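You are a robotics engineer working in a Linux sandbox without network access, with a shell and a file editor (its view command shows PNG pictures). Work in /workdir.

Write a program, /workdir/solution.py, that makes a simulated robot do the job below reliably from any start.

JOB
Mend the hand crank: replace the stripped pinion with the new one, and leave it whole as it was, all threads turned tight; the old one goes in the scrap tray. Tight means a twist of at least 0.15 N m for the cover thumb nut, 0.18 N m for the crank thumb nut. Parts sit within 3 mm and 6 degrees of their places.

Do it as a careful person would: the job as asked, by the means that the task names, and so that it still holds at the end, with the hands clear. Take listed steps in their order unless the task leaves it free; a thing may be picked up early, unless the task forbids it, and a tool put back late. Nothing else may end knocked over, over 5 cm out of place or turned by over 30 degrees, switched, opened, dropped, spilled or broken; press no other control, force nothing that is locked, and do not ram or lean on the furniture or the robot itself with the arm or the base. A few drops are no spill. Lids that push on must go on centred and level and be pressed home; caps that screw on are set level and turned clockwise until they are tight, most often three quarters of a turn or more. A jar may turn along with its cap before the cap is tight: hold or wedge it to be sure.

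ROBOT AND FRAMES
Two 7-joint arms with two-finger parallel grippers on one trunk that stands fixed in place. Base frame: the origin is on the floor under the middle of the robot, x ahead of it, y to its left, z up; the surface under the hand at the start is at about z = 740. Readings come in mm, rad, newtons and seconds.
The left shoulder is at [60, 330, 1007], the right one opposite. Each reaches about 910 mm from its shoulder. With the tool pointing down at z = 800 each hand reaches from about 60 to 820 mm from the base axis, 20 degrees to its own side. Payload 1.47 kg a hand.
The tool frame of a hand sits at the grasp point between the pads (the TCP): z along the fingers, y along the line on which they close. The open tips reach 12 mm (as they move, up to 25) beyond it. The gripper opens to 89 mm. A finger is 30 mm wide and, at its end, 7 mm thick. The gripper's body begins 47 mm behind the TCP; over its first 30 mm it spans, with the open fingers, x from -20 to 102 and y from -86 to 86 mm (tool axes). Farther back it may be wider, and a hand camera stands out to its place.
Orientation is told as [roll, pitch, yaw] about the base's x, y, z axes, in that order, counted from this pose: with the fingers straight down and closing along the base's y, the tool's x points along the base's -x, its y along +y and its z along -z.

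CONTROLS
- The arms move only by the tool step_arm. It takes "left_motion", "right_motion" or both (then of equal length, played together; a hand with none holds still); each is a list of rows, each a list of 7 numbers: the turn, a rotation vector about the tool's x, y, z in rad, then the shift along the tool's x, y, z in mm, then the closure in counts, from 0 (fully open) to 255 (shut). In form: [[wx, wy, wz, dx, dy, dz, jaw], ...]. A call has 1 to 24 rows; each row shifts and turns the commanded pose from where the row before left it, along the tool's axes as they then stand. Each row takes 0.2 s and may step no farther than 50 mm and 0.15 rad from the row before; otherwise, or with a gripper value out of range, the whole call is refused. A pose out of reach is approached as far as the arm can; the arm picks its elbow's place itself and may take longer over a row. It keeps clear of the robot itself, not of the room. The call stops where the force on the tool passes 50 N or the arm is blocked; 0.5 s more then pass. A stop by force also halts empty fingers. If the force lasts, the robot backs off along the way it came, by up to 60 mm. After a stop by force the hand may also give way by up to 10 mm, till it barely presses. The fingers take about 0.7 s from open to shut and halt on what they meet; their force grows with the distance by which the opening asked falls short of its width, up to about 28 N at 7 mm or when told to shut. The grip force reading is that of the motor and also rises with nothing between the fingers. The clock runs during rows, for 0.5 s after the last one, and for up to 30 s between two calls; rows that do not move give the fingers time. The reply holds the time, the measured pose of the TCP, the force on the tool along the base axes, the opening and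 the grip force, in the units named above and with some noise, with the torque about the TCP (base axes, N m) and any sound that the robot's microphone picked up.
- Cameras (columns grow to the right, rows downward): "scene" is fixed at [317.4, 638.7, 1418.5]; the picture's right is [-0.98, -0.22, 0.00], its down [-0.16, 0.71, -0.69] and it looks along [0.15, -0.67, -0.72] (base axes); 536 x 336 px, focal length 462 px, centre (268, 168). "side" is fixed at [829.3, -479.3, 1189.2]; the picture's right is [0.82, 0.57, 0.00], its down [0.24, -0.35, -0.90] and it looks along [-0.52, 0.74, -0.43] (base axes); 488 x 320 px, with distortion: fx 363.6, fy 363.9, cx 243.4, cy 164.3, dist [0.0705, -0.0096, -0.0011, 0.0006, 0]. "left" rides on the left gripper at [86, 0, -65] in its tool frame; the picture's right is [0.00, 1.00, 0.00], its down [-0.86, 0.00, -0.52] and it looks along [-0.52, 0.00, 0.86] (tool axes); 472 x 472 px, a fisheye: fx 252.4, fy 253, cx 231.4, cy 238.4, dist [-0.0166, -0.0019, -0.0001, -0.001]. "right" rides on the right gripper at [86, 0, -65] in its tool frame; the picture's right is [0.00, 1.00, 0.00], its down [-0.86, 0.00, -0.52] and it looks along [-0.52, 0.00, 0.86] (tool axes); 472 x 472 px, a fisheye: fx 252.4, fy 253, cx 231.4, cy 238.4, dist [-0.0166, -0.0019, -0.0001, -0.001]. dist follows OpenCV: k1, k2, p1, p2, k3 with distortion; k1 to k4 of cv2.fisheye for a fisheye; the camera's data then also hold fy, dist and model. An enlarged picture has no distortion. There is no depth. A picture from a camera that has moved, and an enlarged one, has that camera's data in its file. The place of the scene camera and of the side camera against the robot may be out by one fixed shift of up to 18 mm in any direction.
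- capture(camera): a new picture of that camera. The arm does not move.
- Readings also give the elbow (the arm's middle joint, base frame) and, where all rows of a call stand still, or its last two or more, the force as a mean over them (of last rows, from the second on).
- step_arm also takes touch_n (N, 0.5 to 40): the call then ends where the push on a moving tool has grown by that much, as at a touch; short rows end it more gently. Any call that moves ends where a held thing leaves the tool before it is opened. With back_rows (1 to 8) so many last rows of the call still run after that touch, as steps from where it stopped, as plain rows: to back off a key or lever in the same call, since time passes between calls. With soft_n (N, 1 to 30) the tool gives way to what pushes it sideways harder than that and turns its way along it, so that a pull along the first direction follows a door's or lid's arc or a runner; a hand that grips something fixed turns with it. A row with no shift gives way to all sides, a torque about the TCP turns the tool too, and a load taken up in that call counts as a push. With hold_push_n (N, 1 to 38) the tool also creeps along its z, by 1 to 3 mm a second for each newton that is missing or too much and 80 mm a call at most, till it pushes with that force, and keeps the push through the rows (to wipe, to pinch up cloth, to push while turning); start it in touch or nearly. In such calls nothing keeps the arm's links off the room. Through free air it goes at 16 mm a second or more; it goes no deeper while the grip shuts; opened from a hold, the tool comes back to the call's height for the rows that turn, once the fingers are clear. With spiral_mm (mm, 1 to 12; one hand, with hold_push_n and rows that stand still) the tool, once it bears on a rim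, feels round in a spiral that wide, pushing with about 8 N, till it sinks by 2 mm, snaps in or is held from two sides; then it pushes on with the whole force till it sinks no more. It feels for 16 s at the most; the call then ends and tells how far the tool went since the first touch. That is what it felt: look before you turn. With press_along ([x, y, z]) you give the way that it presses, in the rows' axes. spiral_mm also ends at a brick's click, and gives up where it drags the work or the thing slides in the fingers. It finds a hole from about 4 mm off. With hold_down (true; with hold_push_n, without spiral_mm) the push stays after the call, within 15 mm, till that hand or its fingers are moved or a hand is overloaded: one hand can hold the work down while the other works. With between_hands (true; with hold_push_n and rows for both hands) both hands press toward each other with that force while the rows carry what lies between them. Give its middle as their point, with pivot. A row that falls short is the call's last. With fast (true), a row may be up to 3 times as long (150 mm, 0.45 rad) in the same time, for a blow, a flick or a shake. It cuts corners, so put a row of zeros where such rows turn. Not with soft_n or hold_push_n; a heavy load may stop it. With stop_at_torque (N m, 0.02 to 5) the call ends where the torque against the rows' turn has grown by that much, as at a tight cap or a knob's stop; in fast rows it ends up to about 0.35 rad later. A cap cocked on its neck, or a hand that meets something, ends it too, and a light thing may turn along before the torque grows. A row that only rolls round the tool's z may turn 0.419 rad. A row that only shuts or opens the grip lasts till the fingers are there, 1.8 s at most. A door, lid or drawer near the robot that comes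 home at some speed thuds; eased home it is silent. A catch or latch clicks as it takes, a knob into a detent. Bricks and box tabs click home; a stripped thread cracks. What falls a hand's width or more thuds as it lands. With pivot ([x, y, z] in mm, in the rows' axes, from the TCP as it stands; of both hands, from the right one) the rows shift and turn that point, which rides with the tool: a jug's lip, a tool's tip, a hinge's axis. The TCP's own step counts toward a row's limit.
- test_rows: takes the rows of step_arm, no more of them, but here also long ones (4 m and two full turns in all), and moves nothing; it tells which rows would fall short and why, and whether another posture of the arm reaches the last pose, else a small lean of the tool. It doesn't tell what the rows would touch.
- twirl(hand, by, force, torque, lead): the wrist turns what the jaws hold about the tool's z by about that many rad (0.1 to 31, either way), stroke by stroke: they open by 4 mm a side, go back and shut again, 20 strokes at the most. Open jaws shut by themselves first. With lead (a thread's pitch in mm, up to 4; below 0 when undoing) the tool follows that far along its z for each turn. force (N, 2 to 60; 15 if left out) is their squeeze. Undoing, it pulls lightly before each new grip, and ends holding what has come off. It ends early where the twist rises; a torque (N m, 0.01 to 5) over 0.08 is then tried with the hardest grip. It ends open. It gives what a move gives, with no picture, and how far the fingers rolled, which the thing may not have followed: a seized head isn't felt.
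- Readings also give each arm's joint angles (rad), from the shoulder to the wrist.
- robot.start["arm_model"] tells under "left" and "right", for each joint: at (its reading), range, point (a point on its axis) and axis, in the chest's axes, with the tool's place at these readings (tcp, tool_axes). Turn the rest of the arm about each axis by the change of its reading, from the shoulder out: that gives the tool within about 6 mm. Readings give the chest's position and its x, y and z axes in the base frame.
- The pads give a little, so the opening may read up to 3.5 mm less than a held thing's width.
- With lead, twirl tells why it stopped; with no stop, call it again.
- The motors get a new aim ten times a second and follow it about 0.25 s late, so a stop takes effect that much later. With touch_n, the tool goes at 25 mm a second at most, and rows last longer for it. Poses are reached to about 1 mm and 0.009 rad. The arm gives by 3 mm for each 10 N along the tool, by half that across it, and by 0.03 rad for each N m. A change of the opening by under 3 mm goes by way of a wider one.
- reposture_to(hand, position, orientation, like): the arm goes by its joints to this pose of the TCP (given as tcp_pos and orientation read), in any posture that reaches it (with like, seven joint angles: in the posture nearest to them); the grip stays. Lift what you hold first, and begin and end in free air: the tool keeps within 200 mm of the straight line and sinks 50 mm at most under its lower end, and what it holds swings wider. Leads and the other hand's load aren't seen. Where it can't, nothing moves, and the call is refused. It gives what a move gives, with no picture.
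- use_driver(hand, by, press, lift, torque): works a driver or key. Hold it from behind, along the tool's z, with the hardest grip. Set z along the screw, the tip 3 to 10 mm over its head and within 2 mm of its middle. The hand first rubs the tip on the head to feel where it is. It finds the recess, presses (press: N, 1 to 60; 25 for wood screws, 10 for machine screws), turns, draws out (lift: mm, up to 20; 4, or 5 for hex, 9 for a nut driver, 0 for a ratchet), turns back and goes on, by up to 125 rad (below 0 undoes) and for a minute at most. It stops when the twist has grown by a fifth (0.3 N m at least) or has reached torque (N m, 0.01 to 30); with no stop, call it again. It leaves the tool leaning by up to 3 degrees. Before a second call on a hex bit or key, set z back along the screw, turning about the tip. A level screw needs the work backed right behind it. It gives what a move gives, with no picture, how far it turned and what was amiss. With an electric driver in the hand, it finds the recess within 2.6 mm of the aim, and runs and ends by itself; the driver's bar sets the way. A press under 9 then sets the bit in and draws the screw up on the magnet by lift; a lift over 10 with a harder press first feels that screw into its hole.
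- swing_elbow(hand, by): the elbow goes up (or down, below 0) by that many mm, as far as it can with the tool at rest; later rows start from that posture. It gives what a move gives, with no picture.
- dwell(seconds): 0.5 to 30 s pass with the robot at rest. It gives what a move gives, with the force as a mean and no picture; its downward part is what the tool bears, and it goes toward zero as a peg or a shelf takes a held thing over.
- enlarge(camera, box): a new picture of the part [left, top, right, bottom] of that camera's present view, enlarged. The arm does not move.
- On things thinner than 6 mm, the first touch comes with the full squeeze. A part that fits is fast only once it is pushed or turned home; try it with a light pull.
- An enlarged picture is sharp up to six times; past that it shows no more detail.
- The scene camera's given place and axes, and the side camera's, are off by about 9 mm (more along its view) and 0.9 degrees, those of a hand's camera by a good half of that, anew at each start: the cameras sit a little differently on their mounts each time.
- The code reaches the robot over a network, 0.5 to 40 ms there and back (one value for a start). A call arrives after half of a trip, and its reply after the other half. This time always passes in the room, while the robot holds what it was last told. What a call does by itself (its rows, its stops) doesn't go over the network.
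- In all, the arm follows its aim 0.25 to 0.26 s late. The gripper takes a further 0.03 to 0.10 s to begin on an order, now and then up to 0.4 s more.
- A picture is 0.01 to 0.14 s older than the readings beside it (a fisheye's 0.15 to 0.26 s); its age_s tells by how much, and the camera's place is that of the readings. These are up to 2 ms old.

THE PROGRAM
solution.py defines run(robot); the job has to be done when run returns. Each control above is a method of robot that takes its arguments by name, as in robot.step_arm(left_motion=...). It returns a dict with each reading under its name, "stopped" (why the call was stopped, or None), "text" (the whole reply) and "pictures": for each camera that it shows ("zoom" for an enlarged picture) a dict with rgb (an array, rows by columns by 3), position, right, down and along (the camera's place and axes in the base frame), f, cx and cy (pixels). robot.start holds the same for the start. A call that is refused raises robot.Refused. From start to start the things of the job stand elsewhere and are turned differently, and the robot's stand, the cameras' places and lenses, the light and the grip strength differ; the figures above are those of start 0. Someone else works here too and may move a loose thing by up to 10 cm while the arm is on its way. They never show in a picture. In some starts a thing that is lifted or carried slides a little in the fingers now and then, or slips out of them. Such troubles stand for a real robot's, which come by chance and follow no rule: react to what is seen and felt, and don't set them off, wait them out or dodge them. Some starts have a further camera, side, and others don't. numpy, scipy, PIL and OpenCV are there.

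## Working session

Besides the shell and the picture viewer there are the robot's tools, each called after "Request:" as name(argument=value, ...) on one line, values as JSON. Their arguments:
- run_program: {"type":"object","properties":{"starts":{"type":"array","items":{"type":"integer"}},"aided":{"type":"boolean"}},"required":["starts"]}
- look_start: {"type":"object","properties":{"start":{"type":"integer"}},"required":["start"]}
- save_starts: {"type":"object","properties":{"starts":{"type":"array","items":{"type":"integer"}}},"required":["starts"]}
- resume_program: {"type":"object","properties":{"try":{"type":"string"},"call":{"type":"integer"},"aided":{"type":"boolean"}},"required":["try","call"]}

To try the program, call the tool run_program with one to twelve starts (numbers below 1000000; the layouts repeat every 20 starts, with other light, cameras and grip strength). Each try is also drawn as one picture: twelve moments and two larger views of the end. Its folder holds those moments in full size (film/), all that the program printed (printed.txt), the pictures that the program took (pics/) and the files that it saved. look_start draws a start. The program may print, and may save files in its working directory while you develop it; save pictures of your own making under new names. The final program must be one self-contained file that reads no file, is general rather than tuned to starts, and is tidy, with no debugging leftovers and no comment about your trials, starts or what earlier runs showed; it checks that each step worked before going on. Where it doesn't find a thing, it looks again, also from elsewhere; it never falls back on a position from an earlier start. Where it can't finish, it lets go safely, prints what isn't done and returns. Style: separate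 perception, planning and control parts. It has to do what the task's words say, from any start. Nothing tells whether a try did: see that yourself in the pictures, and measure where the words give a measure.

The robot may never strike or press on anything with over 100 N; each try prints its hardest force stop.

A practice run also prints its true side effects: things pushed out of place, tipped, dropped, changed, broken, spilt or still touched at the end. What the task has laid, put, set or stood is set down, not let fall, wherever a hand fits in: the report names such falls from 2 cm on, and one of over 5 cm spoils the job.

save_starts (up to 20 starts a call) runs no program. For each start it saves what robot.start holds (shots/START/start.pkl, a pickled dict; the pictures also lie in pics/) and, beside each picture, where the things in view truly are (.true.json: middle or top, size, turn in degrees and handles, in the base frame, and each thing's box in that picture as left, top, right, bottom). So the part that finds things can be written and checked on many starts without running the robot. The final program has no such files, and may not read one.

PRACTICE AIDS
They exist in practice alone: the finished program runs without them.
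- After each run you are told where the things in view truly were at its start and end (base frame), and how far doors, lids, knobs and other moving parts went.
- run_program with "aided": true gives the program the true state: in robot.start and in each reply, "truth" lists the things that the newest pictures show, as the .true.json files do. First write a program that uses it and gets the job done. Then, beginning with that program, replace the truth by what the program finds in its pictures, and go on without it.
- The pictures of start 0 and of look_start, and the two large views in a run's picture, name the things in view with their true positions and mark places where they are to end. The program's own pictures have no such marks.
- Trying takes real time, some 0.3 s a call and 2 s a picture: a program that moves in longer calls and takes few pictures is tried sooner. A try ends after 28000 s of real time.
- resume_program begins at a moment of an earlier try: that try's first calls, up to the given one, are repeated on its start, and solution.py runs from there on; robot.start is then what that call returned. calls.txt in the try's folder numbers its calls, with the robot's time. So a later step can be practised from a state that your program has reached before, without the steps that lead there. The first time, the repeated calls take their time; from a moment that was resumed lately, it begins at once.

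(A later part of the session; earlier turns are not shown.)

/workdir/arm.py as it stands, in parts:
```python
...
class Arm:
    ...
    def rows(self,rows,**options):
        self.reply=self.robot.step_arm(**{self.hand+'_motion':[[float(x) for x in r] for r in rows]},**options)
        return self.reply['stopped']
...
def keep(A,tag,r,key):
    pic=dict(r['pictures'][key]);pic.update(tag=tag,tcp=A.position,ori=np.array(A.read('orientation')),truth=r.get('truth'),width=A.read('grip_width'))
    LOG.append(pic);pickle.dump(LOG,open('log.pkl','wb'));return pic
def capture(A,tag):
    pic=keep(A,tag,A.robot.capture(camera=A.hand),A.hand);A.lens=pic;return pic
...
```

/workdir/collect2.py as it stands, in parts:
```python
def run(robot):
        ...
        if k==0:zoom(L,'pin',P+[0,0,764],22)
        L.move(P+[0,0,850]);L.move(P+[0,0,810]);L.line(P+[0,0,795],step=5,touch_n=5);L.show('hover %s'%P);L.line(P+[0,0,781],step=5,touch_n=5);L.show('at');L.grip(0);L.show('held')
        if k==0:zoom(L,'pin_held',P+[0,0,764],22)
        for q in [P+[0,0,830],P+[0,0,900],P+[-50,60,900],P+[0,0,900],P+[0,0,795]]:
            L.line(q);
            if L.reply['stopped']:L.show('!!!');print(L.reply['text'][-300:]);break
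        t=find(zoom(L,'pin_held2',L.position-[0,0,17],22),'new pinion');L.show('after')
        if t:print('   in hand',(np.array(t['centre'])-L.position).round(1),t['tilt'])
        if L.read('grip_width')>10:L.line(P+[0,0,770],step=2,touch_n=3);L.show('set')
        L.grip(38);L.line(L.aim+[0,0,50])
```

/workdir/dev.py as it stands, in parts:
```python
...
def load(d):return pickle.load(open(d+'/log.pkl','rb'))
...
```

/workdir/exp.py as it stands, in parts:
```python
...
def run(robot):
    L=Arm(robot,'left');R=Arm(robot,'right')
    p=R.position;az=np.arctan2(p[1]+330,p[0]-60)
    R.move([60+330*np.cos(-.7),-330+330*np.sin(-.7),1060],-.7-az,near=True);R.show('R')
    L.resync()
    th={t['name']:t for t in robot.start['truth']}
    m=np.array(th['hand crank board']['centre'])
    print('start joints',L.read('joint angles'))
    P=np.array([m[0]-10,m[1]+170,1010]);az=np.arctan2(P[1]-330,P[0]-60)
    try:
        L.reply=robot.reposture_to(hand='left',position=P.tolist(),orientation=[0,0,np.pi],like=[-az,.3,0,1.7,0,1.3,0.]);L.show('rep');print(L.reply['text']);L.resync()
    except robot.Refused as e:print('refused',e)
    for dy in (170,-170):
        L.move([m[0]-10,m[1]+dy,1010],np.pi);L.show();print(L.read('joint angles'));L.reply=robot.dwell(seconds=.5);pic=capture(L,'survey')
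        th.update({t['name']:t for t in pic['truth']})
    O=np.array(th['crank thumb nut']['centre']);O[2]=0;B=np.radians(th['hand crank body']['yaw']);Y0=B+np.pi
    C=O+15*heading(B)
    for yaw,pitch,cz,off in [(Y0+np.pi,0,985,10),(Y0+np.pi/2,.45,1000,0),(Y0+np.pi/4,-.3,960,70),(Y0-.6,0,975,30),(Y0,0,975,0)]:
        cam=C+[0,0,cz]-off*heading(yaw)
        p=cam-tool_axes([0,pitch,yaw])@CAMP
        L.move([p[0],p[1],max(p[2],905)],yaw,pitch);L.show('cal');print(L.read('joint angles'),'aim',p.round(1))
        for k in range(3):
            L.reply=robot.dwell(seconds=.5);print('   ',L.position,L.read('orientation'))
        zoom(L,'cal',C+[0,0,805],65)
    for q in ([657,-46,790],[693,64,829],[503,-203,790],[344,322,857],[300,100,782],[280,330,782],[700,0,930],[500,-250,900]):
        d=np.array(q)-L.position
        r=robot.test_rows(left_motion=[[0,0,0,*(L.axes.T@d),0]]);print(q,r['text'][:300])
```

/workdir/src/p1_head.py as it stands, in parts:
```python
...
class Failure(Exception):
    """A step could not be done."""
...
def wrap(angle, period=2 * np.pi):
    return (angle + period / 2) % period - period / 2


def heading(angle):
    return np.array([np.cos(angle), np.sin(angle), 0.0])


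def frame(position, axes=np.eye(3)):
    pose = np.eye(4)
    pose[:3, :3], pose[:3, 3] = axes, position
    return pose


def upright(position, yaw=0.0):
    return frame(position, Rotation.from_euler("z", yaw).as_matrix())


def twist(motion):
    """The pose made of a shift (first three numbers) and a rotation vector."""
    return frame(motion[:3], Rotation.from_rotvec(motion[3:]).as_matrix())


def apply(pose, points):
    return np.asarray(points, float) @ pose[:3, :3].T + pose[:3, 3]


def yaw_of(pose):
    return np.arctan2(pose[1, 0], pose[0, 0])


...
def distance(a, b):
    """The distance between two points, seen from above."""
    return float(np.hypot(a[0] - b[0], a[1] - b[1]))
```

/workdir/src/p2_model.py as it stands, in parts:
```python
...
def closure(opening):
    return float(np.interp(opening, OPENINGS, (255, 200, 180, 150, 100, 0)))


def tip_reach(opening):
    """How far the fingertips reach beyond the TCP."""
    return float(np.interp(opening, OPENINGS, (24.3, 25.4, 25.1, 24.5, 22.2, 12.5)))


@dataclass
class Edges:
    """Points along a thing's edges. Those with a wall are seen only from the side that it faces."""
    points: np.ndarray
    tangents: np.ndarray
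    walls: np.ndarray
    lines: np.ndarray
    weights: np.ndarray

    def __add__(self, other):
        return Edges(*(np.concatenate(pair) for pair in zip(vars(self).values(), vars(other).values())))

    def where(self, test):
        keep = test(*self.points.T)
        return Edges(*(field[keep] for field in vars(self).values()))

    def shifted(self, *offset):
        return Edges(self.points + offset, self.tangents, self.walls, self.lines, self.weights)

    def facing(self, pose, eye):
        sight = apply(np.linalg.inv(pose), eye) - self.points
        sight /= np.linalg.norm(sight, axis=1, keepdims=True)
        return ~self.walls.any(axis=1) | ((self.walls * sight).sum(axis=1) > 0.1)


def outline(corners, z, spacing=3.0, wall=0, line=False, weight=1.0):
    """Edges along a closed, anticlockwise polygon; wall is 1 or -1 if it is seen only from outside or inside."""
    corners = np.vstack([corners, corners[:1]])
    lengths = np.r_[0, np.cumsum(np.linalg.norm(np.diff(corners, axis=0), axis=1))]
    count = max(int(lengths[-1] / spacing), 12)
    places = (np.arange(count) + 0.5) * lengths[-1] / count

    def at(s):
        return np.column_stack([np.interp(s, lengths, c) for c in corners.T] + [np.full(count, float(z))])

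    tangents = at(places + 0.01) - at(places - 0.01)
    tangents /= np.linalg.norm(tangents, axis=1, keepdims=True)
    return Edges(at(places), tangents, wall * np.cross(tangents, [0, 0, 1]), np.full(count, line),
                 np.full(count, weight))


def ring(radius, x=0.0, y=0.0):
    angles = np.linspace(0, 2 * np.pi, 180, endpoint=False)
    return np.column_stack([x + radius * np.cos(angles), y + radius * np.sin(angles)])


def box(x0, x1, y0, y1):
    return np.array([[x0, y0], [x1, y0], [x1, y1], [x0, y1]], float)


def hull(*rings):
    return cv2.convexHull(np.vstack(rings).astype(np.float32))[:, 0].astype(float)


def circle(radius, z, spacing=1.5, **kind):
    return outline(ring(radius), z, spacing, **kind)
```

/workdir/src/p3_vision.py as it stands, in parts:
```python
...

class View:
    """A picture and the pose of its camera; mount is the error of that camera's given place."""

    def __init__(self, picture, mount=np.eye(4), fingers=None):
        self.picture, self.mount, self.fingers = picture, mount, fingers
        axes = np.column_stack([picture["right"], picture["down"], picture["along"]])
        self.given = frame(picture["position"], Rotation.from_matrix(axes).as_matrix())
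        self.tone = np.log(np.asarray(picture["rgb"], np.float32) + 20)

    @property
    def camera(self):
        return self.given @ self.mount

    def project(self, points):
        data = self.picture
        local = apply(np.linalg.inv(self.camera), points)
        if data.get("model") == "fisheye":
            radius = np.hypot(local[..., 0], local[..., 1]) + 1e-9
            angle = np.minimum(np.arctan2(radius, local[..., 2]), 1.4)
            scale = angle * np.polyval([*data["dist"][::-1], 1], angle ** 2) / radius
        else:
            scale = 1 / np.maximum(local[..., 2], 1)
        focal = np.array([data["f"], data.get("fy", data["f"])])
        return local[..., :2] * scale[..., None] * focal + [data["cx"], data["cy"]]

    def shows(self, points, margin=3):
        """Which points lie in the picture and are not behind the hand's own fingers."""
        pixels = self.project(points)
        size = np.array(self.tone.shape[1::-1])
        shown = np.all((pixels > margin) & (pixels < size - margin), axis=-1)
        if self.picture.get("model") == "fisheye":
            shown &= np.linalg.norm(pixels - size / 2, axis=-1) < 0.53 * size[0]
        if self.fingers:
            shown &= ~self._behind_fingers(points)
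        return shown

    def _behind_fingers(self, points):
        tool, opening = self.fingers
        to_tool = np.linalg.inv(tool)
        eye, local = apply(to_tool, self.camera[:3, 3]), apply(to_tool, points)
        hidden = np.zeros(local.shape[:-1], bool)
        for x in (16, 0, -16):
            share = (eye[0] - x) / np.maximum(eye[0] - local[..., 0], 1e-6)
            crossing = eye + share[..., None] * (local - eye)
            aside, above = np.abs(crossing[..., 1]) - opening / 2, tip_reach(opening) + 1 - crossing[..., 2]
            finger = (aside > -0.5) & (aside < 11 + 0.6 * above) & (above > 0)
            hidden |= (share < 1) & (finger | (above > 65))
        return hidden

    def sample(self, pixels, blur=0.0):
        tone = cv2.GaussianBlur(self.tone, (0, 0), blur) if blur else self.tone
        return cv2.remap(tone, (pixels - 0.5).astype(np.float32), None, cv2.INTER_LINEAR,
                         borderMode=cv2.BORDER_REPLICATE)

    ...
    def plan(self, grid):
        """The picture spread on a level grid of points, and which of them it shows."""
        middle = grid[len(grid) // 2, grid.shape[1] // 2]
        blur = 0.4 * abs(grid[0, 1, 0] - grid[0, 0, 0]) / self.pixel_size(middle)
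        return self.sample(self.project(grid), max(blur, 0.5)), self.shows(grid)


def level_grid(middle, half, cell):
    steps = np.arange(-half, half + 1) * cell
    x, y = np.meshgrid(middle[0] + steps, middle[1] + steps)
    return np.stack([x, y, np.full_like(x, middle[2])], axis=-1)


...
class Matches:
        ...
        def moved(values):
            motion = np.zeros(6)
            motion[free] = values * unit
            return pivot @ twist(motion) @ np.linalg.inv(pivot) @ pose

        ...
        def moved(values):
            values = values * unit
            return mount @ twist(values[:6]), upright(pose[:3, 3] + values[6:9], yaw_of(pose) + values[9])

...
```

```bash
cd /workdir && python3 - <<'E'
import re
s=open('src/p2_model.py').read()
s=s.replace('''    def shifted(self, *offset):
        return Edges(self.points + offset, self.tangents, self.walls, self.lines, self.weights)
''','''    def moved(self, pose):
        axes = pose[:3, :3].T
        return Edges(apply(pose, self.points), self.tangents @ axes, self.walls @ axes, self.lines, self.weights)
''')
s=s.rstrip()+'''


def gear(tip, root, teeth):
    """The outline of a gear with a tooth along x."""
    shares = np.array([-0.3, -0.14, 0.14, 0.3])
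    angles = (np.arange(teeth)[:, None] + shares).ravel() * 2 * np.pi / teeth
    radii = np.tile([root, tip, tip, root], teeth)
    return np.column_stack([radii * np.cos(angles), radii * np.sin(angles)])


def bulk(*slabs):
    """Points round the tops of some slabs, each an outline and a height: what the hand keeps clear of."""
    return np.vstack([outline(corners, z, 5.0).points for corners, z in slabs])


@dataclass
class Shape:
    """A kind of part. Its origin is at the foot of its bore, and x points from the axle to the pinion."""
    edges: Edges
    bulk: np.ndarray
    width: float  # between the fingers
    grip: np.ndarray  # the hand's pose when it holds the part
    period: float  # the turn after which it fits again, 0 if it is round
    entry: float  # how far over its seat it begins to slide on
    lead: float = 0.0  # of its thread
    thread: float = 0.0  # the least turn from tight to free
    torque: float = 0.0

    @property
    def radius(self):
        return np.hypot(*self.bulk[:, :2].T).max()

    @property
    def height(self):
        return self.bulk[:, 2].max()


STUDS = (upright([46.1, 41, 0]), upright([46.1, -41, 0]))
COVER_OUTLINE = hull(ring(41.7), ring(18.7, 48))

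CRANK_NUT = Shape(circle(12.7, 14) + circle(4.1, 14, 1.0), bulk((ring(13.5), 14)),
                  width=27.1, grip=upright([0, 0, 31]), period=0, entry=12, lead=1.25, thread=41, torque=0.28)
COVER_NUT = Shape(circle(11.6, 14) + circle(3.2, 14, 1.0), bulk((ring(12.5), 14)),
                  width=24.7, grip=upright([0, 0, 31.5]), period=0, entry=10, lead=1.0, thread=35, torque=0.25)
PINION = Shape(outline(gear(12, 9.6, 18), 12, 1.0) + circle(6.2, 16, 1.0) + circle(3.5, 16, 1.0),
               bulk((ring(12), 16)), width=23.6, grip=upright([5, 0, 30.5]), period=np.pi / 9, entry=16)
COVER = Shape(outline(hull(ring(36.4), ring(13.4, 48)), 24, 2.0, line=True, weight=2.0)
              + outline(COVER_OUTLINE, 24, 2.0).where(lambda x, y, z: (x < 25) | (x > 52)),
              bulk((COVER_OUTLINE, 24), (ring(17), 34), (ring(9, 46, 41), 23), (ring(9, 46, -41), 23)),
              width=34.0, grip=upright([0, 0, 51.5]), period=2 * np.pi, entry=17)
CRANK_ARM = Shape(outline(box(-80, 32, -13, 13), 16, 2.0).where(lambda x, y, z: x > 8) + circle(4.4, 16, 1.0)
                  + circle(9, 58).moved(upright([-72, 0, 0])),
                  bulk((box(-82, 32, -13, 13), 16), (ring(10, -72), 63)),
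                  width=26.0, grip=upright([12, 0, 27.5]), period=2 * np.pi, entry=28)

PLATE_EDGES = outline(box(-44, 85, -50, 50), 16, 3.0).where(lambda x, y, z: (x > -43) | (abs(y) > 25))
AXLE_EDGES = circle(3.2, 88, 0.7)
STUD_EDGES = circle(2.4, 57, 0.7).moved(STUDS[0]) + circle(2.4, 57, 0.7).moved(STUDS[1])
BODY_EDGES = PLATE_EDGES + AXLE_EDGES + STUD_EDGES
BODY_BULK = bulk((box(-44, 85, -50, 50), 16), (box(-83, -44, -15, 15), 24), (ring(38), 36), (ring(10), 60),
                 (ring(4), 88), (ring(3, 48), 42), *((ring(5, *stud[:2, 3]), 57) for stud in STUDS))
TRAY_SIZE = np.array([110.0, 80.0, 22.0])
TRAY_FLOOR = 4.0


@dataclass(eq=False)
class Part:
    """A part, its seat in the body's frame, and its pose where it lies loose."""
    name: str
    shape: Shape
    seat: np.ndarray
    loose: np.ndarray = None
    held: bool = False

    @property
    def seated(self):
        return self.loose is None and not self.held
'''
open('src/p2_model.py','w').write(s)

s=open('src/p3_vision.py').read()
a=s.index('class View:');b=s.index('    def sample(')
s=s[:a]+'''class View:
    """A picture and the pose of its camera; mount is the error of that camera's given place."""

    def __init__(self, picture, mount, hand, opening):
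        self.picture, self.mount, self.hand, self.opening = picture, mount, hand, opening
        self.given = camera_pose(picture)
        self.tone = np.log(np.asarray(picture["rgb"], np.float32) + 20)
        self.open = np.ones(self.tone.shape[:2], np.uint8)

    @property
    def camera(self):
        return self.given @ self.mount

    def project(self, points):
        return project(self.picture, self.camera, points)

    def block(self, points):
        """Leave out the part of the picture that a thing with these corners fills."""
        cv2.fillConvexPoly(self.open, cv2.convexHull(self.project(points).astype(np.int32)), 0)

    def shows(self, points, margin=3):
        """Which points lie in the picture and are not behind the hand or its load."""
        pixels = self.project(points)
        size = np.array(self.open.shape[::-1])
        shown = np.all((pixels > margin) & (pixels < size - margin), axis=-1)
        if self.picture.get("model") == "fisheye":
            shown &= np.linalg.norm(pixels - size / 2, axis=-1) < 0.53 * size[0]
        cells = np.clip(pixels, 0, size - 1).astype(int)
        return shown & (self.open[cells[..., 1], cells[..., 0]] > 0) & ~self._behind_fingers(points)

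    def _behind_fingers(self, points):
        to_hand = np.linalg.inv(self.hand)
        eye, local = apply(to_hand, self.camera[:3, 3]), apply(to_hand, points)
        hidden = np.zeros(local.shape[:-1], bool)
        for x in (16, 0, -16):
            share = (eye[0] - x) / np.maximum(eye[0] - local[..., 0], 1e-6)
            crossing = eye + share[..., None] * (local - eye)
            aside = np.abs(crossing[..., 1]) - self.opening / 2
            above = crossing[..., 2] + tip_reach(self.opening) + 2
            finger = (aside > -0.5) & (aside < 11 + 0.6 * above) & (above > 0)
            hidden |= (share < 1) & (finger | (above > 65))
        return hidden

'''+s[b:]
s=s.replace('''class View:
''','''def camera_pose(picture):
    axes = np.column_stack([picture["right"], picture["down"], picture["along"]])
    return frame(picture["position"], Rotation.from_matrix(axes).as_matrix())


def project(lens, camera, points):
    """The pixels at which a camera with this lens and pose shows some points."""
    local = apply(np.linalg.inv(camera), points)
    if lens.get("model") == "fisheye":
        radius = np.hypot(local[..., 0], local[..., 1]) + 1e-9
        angle = np.minimum(np.arctan2(radius, local[..., 2]), 1.4)
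        scale = angle * np.polyval([*lens["dist"][::-1], 1], angle ** 2) / radius
    else:
        scale = 1 / np.maximum(local[..., 2], 1)
    return local[..., :2] * scale[..., None] * [lens["f"], lens.get("fy", lens["f"])] + [lens["cx"], lens["cy"]]


class View:
''',1)
s=s.rstrip()+'''


@dataclass
class Blob:
    """A patch that is not the mat's colour."""
    pose: np.ndarray
    size: np.ndarray
    area: float
    red: float
    points: np.ndarray


class Chart:
    """What some views show on a level square: the mat, told by its colour, and the things on it."""
    CELL = 2.0

    def __init__(self, views, middle, reach, colour=None):
        self.grid = level_grid(middle, int(reach / self.CELL), self.CELL)
        tones, shown = map(np.array, zip(*(view.plan(self.grid) for view in views)))
        hues = tones[..., ::2] - tones[..., 1:2]
        if colour is None:
            green = shown & (hues.max(axis=-1) < -0.05)
            if green.sum() < 5000:
                raise Failure("no mat is in sight")
            colour = np.median(hues[green], axis=0)
        hues = hues - colour
        self.colour = colour
        self.seen = shown.any(axis=0)
        self.bare = (shown & (np.linalg.norm(hues, axis=-1) < 0.13)).any(axis=0)
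        self.red = (shown & (hues[..., 0] > 0.5) & (hues[..., 1] > 0.05)).any(axis=0) & ~self.bare

    def mat(self):
        """The lowest and the highest x and y of the mat."""
        bare = cv2.morphologyEx(self.bare.astype(np.uint8), cv2.MORPH_OPEN, np.ones((5, 5), np.uint8))
        labels, stats = cv2.connectedComponentsWithStats(bare)[1:3]
        points = self.grid[labels == 1 + stats[1:, cv2.CC_STAT_AREA].argmax()][:, :2]
        return np.percentile(points, 0.5, axis=0) - 2, np.percentile(points, 99.5, axis=0) + 2

    def blobs(self, mask):
        """The patches of a mask, largest first."""
        mask = cv2.morphologyEx(mask.astype(np.uint8), cv2.MORPH_OPEN, np.ones((3, 3), np.uint8))
        count, labels = cv2.connectedComponents(mask)
        found = []
        for patch in (labels == label for label in range(1, count)):
            points = self.grid[patch]
            middle, size, angle = cv2.minAreaRect(points[:, :2].astype(np.float32))
            pose = upright([*middle, points[0, 2]], np.radians(angle + 90 * (size[1] > size[0])))
            found.append(Blob(pose, np.sort(size)[::-1] + self.CELL, patch.sum() * self.CELL ** 2,
                              self.red[patch].mean(), points))
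        return sorted(found, key=lambda blob: -blob.area)

    def things(self, low, high):
        """The patches between two corners that are neither mat nor red."""
        inside = np.all((self.grid[..., :2] > low) & (self.grid[..., :2] < high), axis=-1)
        red = cv2.dilate(self.red.astype(np.uint8), np.ones((3, 3), np.uint8)) > 0
        return self.blobs(inside & self.seen & ~self.bare & ~red)

    def trays(self, low, high):
        """The red patches of the tray's size near the mat."""
        red = cv2.morphologyEx(self.red.astype(np.uint8), cv2.MORPH_CLOSE, np.ones((7, 7), np.uint8))
        return [blob for blob in self.blobs(red) if np.all(np.abs(blob.size - TRAY_SIZE[:2]) < 22)
                and np.all((blob.pose[:2, 3] > low - 40) & (blob.pose[:2, 3] < high + 40))]
'''
open('src/p3_vision.py','w').write(s)
E
cat > src/p4_plan.py <<'E'

# ================================================================ planning

SHOULDERS = {"left": np.array([60.0, 330.0, 1007.0]), "right": np.array([60.0, -330.0, 1007.0])}
CAMERA = np.array([86.0, 0.0, 64.0])
WRIST_RANGE = 2.6


def azimuth(side, position):
    return np.arctan2(*(position[:2] - SHOULDERS[side][:2])[::-1])


def within_reach(side, pose):
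    """Whether the arm can hold the hand at this pose, with room for the wrist to turn."""
    position = pose[:3, 3]
    wrist = apply(pose, [0, 0, 240]) - SHOULDERS[side]
    return (200 < distance(position, SHOULDERS[side]) and np.linalg.norm(wrist) < 708
            and abs(wrap(yaw_of(pose) - azimuth(side, position))) <= WRIST_RANGE + 0.15)


def raised(pose, by):
    return frame([0, 0, by]) @ pose


def looking_at(point, yaw, pitch=0.0, height=170.0, ahead=0.0):
    """The hand's pose (x toward its camera, z up the arm) that has the camera over a point."""
    axes = Rotation.from_euler("yz", [pitch, yaw]).as_matrix()
    return frame(point + [0, 0, height] + ahead * heading(yaw) - axes @ CAMERA, axes)


def hand_boxes(opening):
    """Boxes round the hand, in its frame: x from, x to, y from, y to, and the z of the underside."""
    tip, half = -tip_reach(opening), opening / 2
    boxes = [[-20, 20, -half - 42, half + 42, tip + 44], [-20, 102, -35, 35, 47], [-55, 55, -86, 86, 65]]
    for inner, outer, z in ((half, half + 8, tip), (half, half + 16, tip + 16)):
        boxes += [[-15, 15, inner, outer, z], [-15, 15, -outer, -inner, z]]
    return np.array(boxes, float)


def load_box(shape, hold):
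    points = apply(hold, np.vstack([shape.bulk, shape.bulk * [1, 1, 0]]))
    low, high = points.min(axis=0), points.max(axis=0)
    return np.array([[low[0], high[0], low[1], high[1], low[2]]])


def gaps(pose, boxes, obstacles):
    """For each box and obstacle point, their distance seen from above and the hand's z at which they meet."""
    x, y = ((obstacles - pose[:3, 3]) @ upright([0, 0, 0], yaw_of(pose))[:3, :3]).T[:2]
    x0, x1, y0, y1, underside = boxes.T[..., None]
    across = np.hypot(np.maximum(np.maximum(x0 - x, x - x1), 0), np.maximum(np.maximum(y0 - y, y - y1), 0))
    return across, obstacles[:, 2] - underside


def clearance(pose, boxes, obstacles):
    """How far sideways the boxes are from whatever reaches up to them."""
    across, meeting = gaps(pose, boxes, obstacles)
    return across[meeting + 2 > pose[2, 3]].min(initial=200.0)


def safe_height(poses, boxes, obstacles):
    """The least z at which the hand passes over everything at all these poses."""
    meetings = (meeting[across < 12] for across, meeting in (gaps(pose, boxes, obstacles) for pose in poses))
    return max(meeting.max(initial=0.0) for meeting in meetings) + 14


def sweep(start, goal, turn, count):
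    """Poses along the straight way between two poses, which turns by so much about the vertical."""
    lean = Rotation.from_matrix(upright([0, 0, 0], -turn)[:3, :3] @ goal[:3, :3] @ start[:3, :3].T).as_rotvec()
    return [upright(start[:3, 3] + share * (goal[:3, 3] - start[:3, 3]), share * turn)
            @ twist(np.r_[0, 0, 0, share * lean]) @ frame([0, 0, 0], start[:3, :3])
            for share in np.linspace(0, 1, count + 1)]


class Bench:
    """What is known of the mat and the things on it, and where the hand has room."""

    def __init__(self):
        self.floor = 751.0
        self.low = self.high = self.colour = self.body = self.tray = None
        self.clutter = np.empty((0, 3))
        self.crank_nut = Part("crank thumb nut", CRANK_NUT, upright([0, 0, 76]))
        self.crank_arm = Part("crank arm", CRANK_ARM, upright([0, 0, 60]))
        self.cover_nuts = [Part("cover thumb nut", COVER_NUT, raised(stud, 47)) for stud in STUDS]
        self.cover = Part("gear cover", COVER, upright([0, 0, 24]))
        self.old_pinion = Part("stripped pinion", PINION, upright([48, 0, 26]))
        self.new_pinion = Part("new pinion", PINION, upright([48, 0, 26]))
        self.parts = [self.crank_nut, self.crank_arm, *self.cover_nuts, self.cover, self.old_pinion, self.new_pinion]

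    def pose_of(self, part):
        return self.body @ part.seat if part.seated else part.loose

    def crank_edges(self):
        """The edges of the body and of the cover and nuts that are on it."""
        edges = BODY_EDGES
        for part in (self.cover, self.crank_nut, *self.cover_nuts):
            if part.seated:
                edges = edges + part.shape.edges.moved(part.seat)
        if self.crank_arm.seated:
            edges = edges.where(lambda x, y, z: (x > 0) | (abs(y) > 20) | (z > 70))
        return edges

    def things(self, without=None):
        """The bulk of everything on the mat but one part."""
        points = [self.clutter, apply(self.body, BODY_BULK)]
        points += [apply(self.pose_of(part), part.shape.bulk) for part in self.parts
                   if not part.held and part is not without]
        if self.tray is not None:
            length, width, height = TRAY_SIZE
            points.append(apply(self.tray, bulk((box(-length, length, -width, width) / 2, height))))
        return np.vstack(points)

    def obstacles(self, without=None):
        """The things on the mat, and whatever may lean beyond its far edge or stand at its ends."""
        y, height = np.meshgrid(np.arange(self.low[1], self.high[1], 20.0), np.arange(0.0, 260.0, 12.0))
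        leaflet = np.column_stack([(self.high[0] + 14 + 0.45 * height).ravel(), y.ravel(), height.ravel()])
        ends = [[x, y, 105] for x in np.arange(self.low[0], self.high[0] + 60, 10.0)
                for y in (self.low[1] - 5, self.high[1] + 5)]
        around = np.vstack([leaflet, ends]) + [0, 0, self.floor]
        return around if self.body is None else np.vstack([around, self.things(without)])

    def grasp(self, side, part, opening, yaw):
        """The hand's pose for holding a part that has room for the fingers and needs little turning."""
        shape, pose = part.shape, self.pose_of(part)
        turns = [0.0] if part.seated and shape.period else np.arange(0, 6.28, shape.period or np.pi / 12)
        options = [pose @ upright([0, 0, 0], turn) @ shape.grip for turn in turns]
        boxes, obstacles = hand_boxes(opening), self.obstacles(without=part)
        return max(options, key=lambda option: 100 * within_reach(side, raised(option, 40))
                   + min(clearance(option, boxes, obstacles), 25) - 3 * abs(wrap(yaw_of(option) - yaw)))

    def parking(self, side, shape, hold, start):
        """The nearest pose on the bare mat for a held part, well clear of everything else."""
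        places = [[x, y, self.floor] for x in np.arange(self.low[0] + 45, self.high[0] - 45, 20.0)
                  for y in np.arange(self.low[1] + 60, self.high[1] - 60, 20.0)]
        options = [(distance(place, start[:3, 3]) + 60 * abs(turn), upright(place, yaw_of(start @ hold) + turn))
                   for place in places for turn in np.arange(-4, 5) * np.pi / 4]
        options.sort(key=lambda option: option[0])
        things, obstacles = cKDTree(self.things()[:, :2]), self.obstacles()
        boxes = hand_boxes(shape.width + 16)
        for gap in (45, 30, 15):
            for _, pose in options:
                points, hand = apply(pose, shape.bulk)[:, :2], pose @ np.linalg.inv(hold)
                if (np.all((points > self.low + 20) & (points < self.high - 20))
                        and distance(hand[:3, 3], SHOULDERS[side]) < 620 and within_reach(side, hand)
                        and things.query(points)[0].min() > gap and clearance(hand, boxes, obstacles) > gap / 2):
                    return pose
        raise Failure("the mat has no free place")

    def free_turn(self, side, part):
        """The longest span of yaws through which the hand can turn on a nut."""
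        position = apply(self.body @ part.seat, part.shape.grip[:3, 3])
        yaws = azimuth(side, position) + np.linspace(-WRIST_RANGE, WRIST_RANGE, 27)
        boxes, obstacles = hand_boxes(part.shape.width + 8), self.obstacles(without=part)
        room = np.array([clearance(upright(position, yaw), boxes, obstacles) for yaw in yaws])
        free = np.flatnonzero(room >= min(6.0, np.median(room)))
        span = max(np.split(free, np.flatnonzero(np.diff(free) > 1) + 1), key=len)
        return yaws[span[0]], yaws[span[-1]]
E
cat > src/p5_hand.py <<'E'

# ================================================================ control

class Lost(Failure):
    """A part has left the fingers."""


class Hand:
    """An arm and its gripper. The hand's frame has x toward the camera and z up the arm."""
    TO_TOOL = np.array([1, -1, -1, 1, -1, -1])

    def __init__(self, robot, side):
        self.robot, self.side = robot, side
        self.reply = robot.start
        self.jaw = 0.0
        self.load_width = None
        self.still = True
        self.sync()

    def read(self, name):
        return self.reply[f"{self.side}_{name}"]

    @property
    def pose(self):
        axes = Rotation.from_euler("xyz", self.read("orientation")).as_matrix()
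        return frame(self.read("tcp_pos"), axes * [-1, -1, 1])

    @property
    def opening(self):
        return self.read("grip_width")

    def sync(self):
        """Take the measured pose for the commanded one."""
        self.aim, self.doubt = self.pose, np.ones(2)

    def call(self, name, **arguments):
        self.reply = getattr(self.robot, name)(**arguments)
        self.still = name == "dwell"
        if self.load_width and self.opening < self.load_width - 8:
            self.load_width = None
            self.sync()
            raise Lost("a part slipped out of the fingers")
        return self.reply["stopped"]

    def settle(self):
        if not self.still:
            self.call("dwell", seconds=0.5)

    def play(self, poses, **options):
        """Follow some poses from the first, which is the commanded one. Gives why it stopped, if it did."""
        steps = [np.linalg.inv(a) @ b for a, b in zip(poses, poses[1:])]
        motions = [np.r_[Rotation.from_matrix(step[:3, :3]).as_rotvec(), step[:3, 3]] for step in steps]
        rows = [[*(motion * self.TO_TOOL).round(7).tolist(), self.jaw] for motion in motions]
        self.aim = poses[-1]
        for first in range(0, len(rows), 24):
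            if self.call("step_arm", **{f"{self.side}_motion": rows[first:first + 24]}, **options):
                return self.reply["stopped"]
        return None

    def turn_to(self, goal):
        """The turn about the vertical to a pose that keeps the wrist within its range."""
        swing = wrap(azimuth(self.side, goal[:3, 3]) - azimuth(self.side, self.aim[:3, 3]))
        wrist = self.read("joint angles")[6]
        return wrap(wrist + yaw_of(goal) - yaw_of(self.aim) - swing) - wrist + swing

    def way_to(self, goal, step):
        turn = self.turn_to(goal)
        angle = abs(turn) + np.arccos(np.clip(goal[:3, 2] @ self.aim[:3, 2], -1, 1))
        length = np.linalg.norm(goal[:3, 3] - self.aim[:3, 3])
        return sweep(self.aim, goal, turn, int(max(length / step, angle / 0.14)) + 1)

    def move(self, goal):
        """Go straight to a pose through free air. Tells whether it got there."""
        length = np.linalg.norm(goal[:3, 3] - self.aim[:3, 3])
        if self.play(self.way_to(goal, 40.0)):
            self.sync()
            return False
        return self._track(length, 1.5)

    def feel(self, goal, force=4.0, step=4.0):
        """Go slowly to a pose, but only as far as a touch. Tells whether it got there."""
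        length = np.linalg.norm(goal[:3, 3] - self.aim[:3, 3])
        if not self.play(self.way_to(goal, step), touch_n=force):
            return self._track(length, 0.15)
        if distance(self.pose[:3, 3], goal[:3, 3]) < 2:
            self.aim = raised(goal, self.pose[2, 3] - goal[2, 3])
        else:
            self.sync()
        return False

    def _track(self, length, noise):
        """Improve the estimate of the commanded pose by a reading, which scatters round it."""
        shift = self.pose[:3, 3] - self.aim[:3, 3]
        lean = Rotation.from_matrix(self.pose[:3, :3] @ self.aim[:3, :3].T).as_rotvec()
        if np.linalg.norm(shift) > 8 or np.linalg.norm(lean) > 0.04:
            self.sync()
            return False
        self.doubt += [0.02 + (0.003 * length) ** 2, 0.03]
        gain = self.doubt / (self.doubt + [noise, 1.0])
        self.doubt *= 1 - gain
        self.aim = frame(self.aim[:3, 3] + gain[0] * shift,
                         Rotation.from_rotvec(gain[1] * lean).as_matrix() @ self.aim[:3, :3])
        return True

    def set_opening(self, opening):
        self.load_width = None
        if closure(opening) != self.jaw:
            self.jaw = closure(opening)
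            self.play([self.aim, self.aim])

    def grip(self, width):
        """Shut the fingers. Tells whether they hold something of that width."""
        self.set_opening(0)
        if abs(self.opening - width) < 3:
            self.load_width = self.opening
        return self.load_width is not None

    def roll(self, angle, lead=0.0, **options):
        """Turn anticlockwise about the hand's axis, following a thread of that lead."""
        count = int(abs(angle) / 0.415) + 1
        step = upright([0, 0, lead * angle / count / (2 * np.pi)], angle / count)
        poses = [self.aim @ np.linalg.matrix_power(step, k) for k in range(count + 1)]
        stopped = self.play(poses, fast=bool(lead), **options)
        if stopped:
            self.sync()
        return stopped

    def twirl(self, **arguments):
        self.load_width = None
        stopped = self.call("twirl", hand=self.side, **arguments)
        self.sync()
        return stopped or ""

    def reposture(self, goal):
        """Go to a pose in the posture with the elbow over the line from the shoulder to the hand."""
        bearing = azimuth(self.side, goal[:3, 3])
        angles = Rotation.from_matrix(goal[:3, :3] * [-1, -1, 1]).as_euler("xyz")
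        try:
            self.call("reposture_to", hand=self.side, position=goal[:3, 3].tolist(), orientation=angles.tolist(),
                      like=[-float(bearing), 0.3, 0.0, 1.7, 0.0, 1.3, float(wrap(yaw_of(goal) - bearing))])
        except self.robot.Refused:
            return False
        self.sync()
        return True


class Eye:
    """The camera on a hand."""

    def __init__(self, robot, hand):
        self.robot, self.hand = robot, hand
        self.lens = robot.start["pictures"][hand.side]
        self.place = np.linalg.inv(hand.pose) @ camera_pose(self.lens)
        self.mount = np.eye(4)

    def wide(self):
        self.hand.settle()
        return self._view(self.robot.capture(camera=self.hand.side)["pictures"][self.hand.side])

    def close(self, points):
        """An enlarged view of some points."""
        self.hand.settle()
        pixels = project(self.lens, self.hand.pose @ self.place @ self.mount, points)
        size = np.array(np.shape(self.lens["rgb"])[1::-1])
        low, high = np.clip([pixels.min(axis=0), pixels.max(axis=0)], 0, size)
        half = np.clip((high - low).max() / 2, 40, size.min() / 2)
        middle = np.clip((low + high) / 2, half, size - half)
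        corners = np.r_[middle - half, middle + half].round().astype(int).tolist()
        return self._view(self.robot.enlarge(camera=self.hand.side, box=corners)["pictures"]["zoom"])

    def _view(self, picture):
        return View(picture, self.mount, self.hand.pose, self.hand.opening)
E
```

```text
(no output)
```

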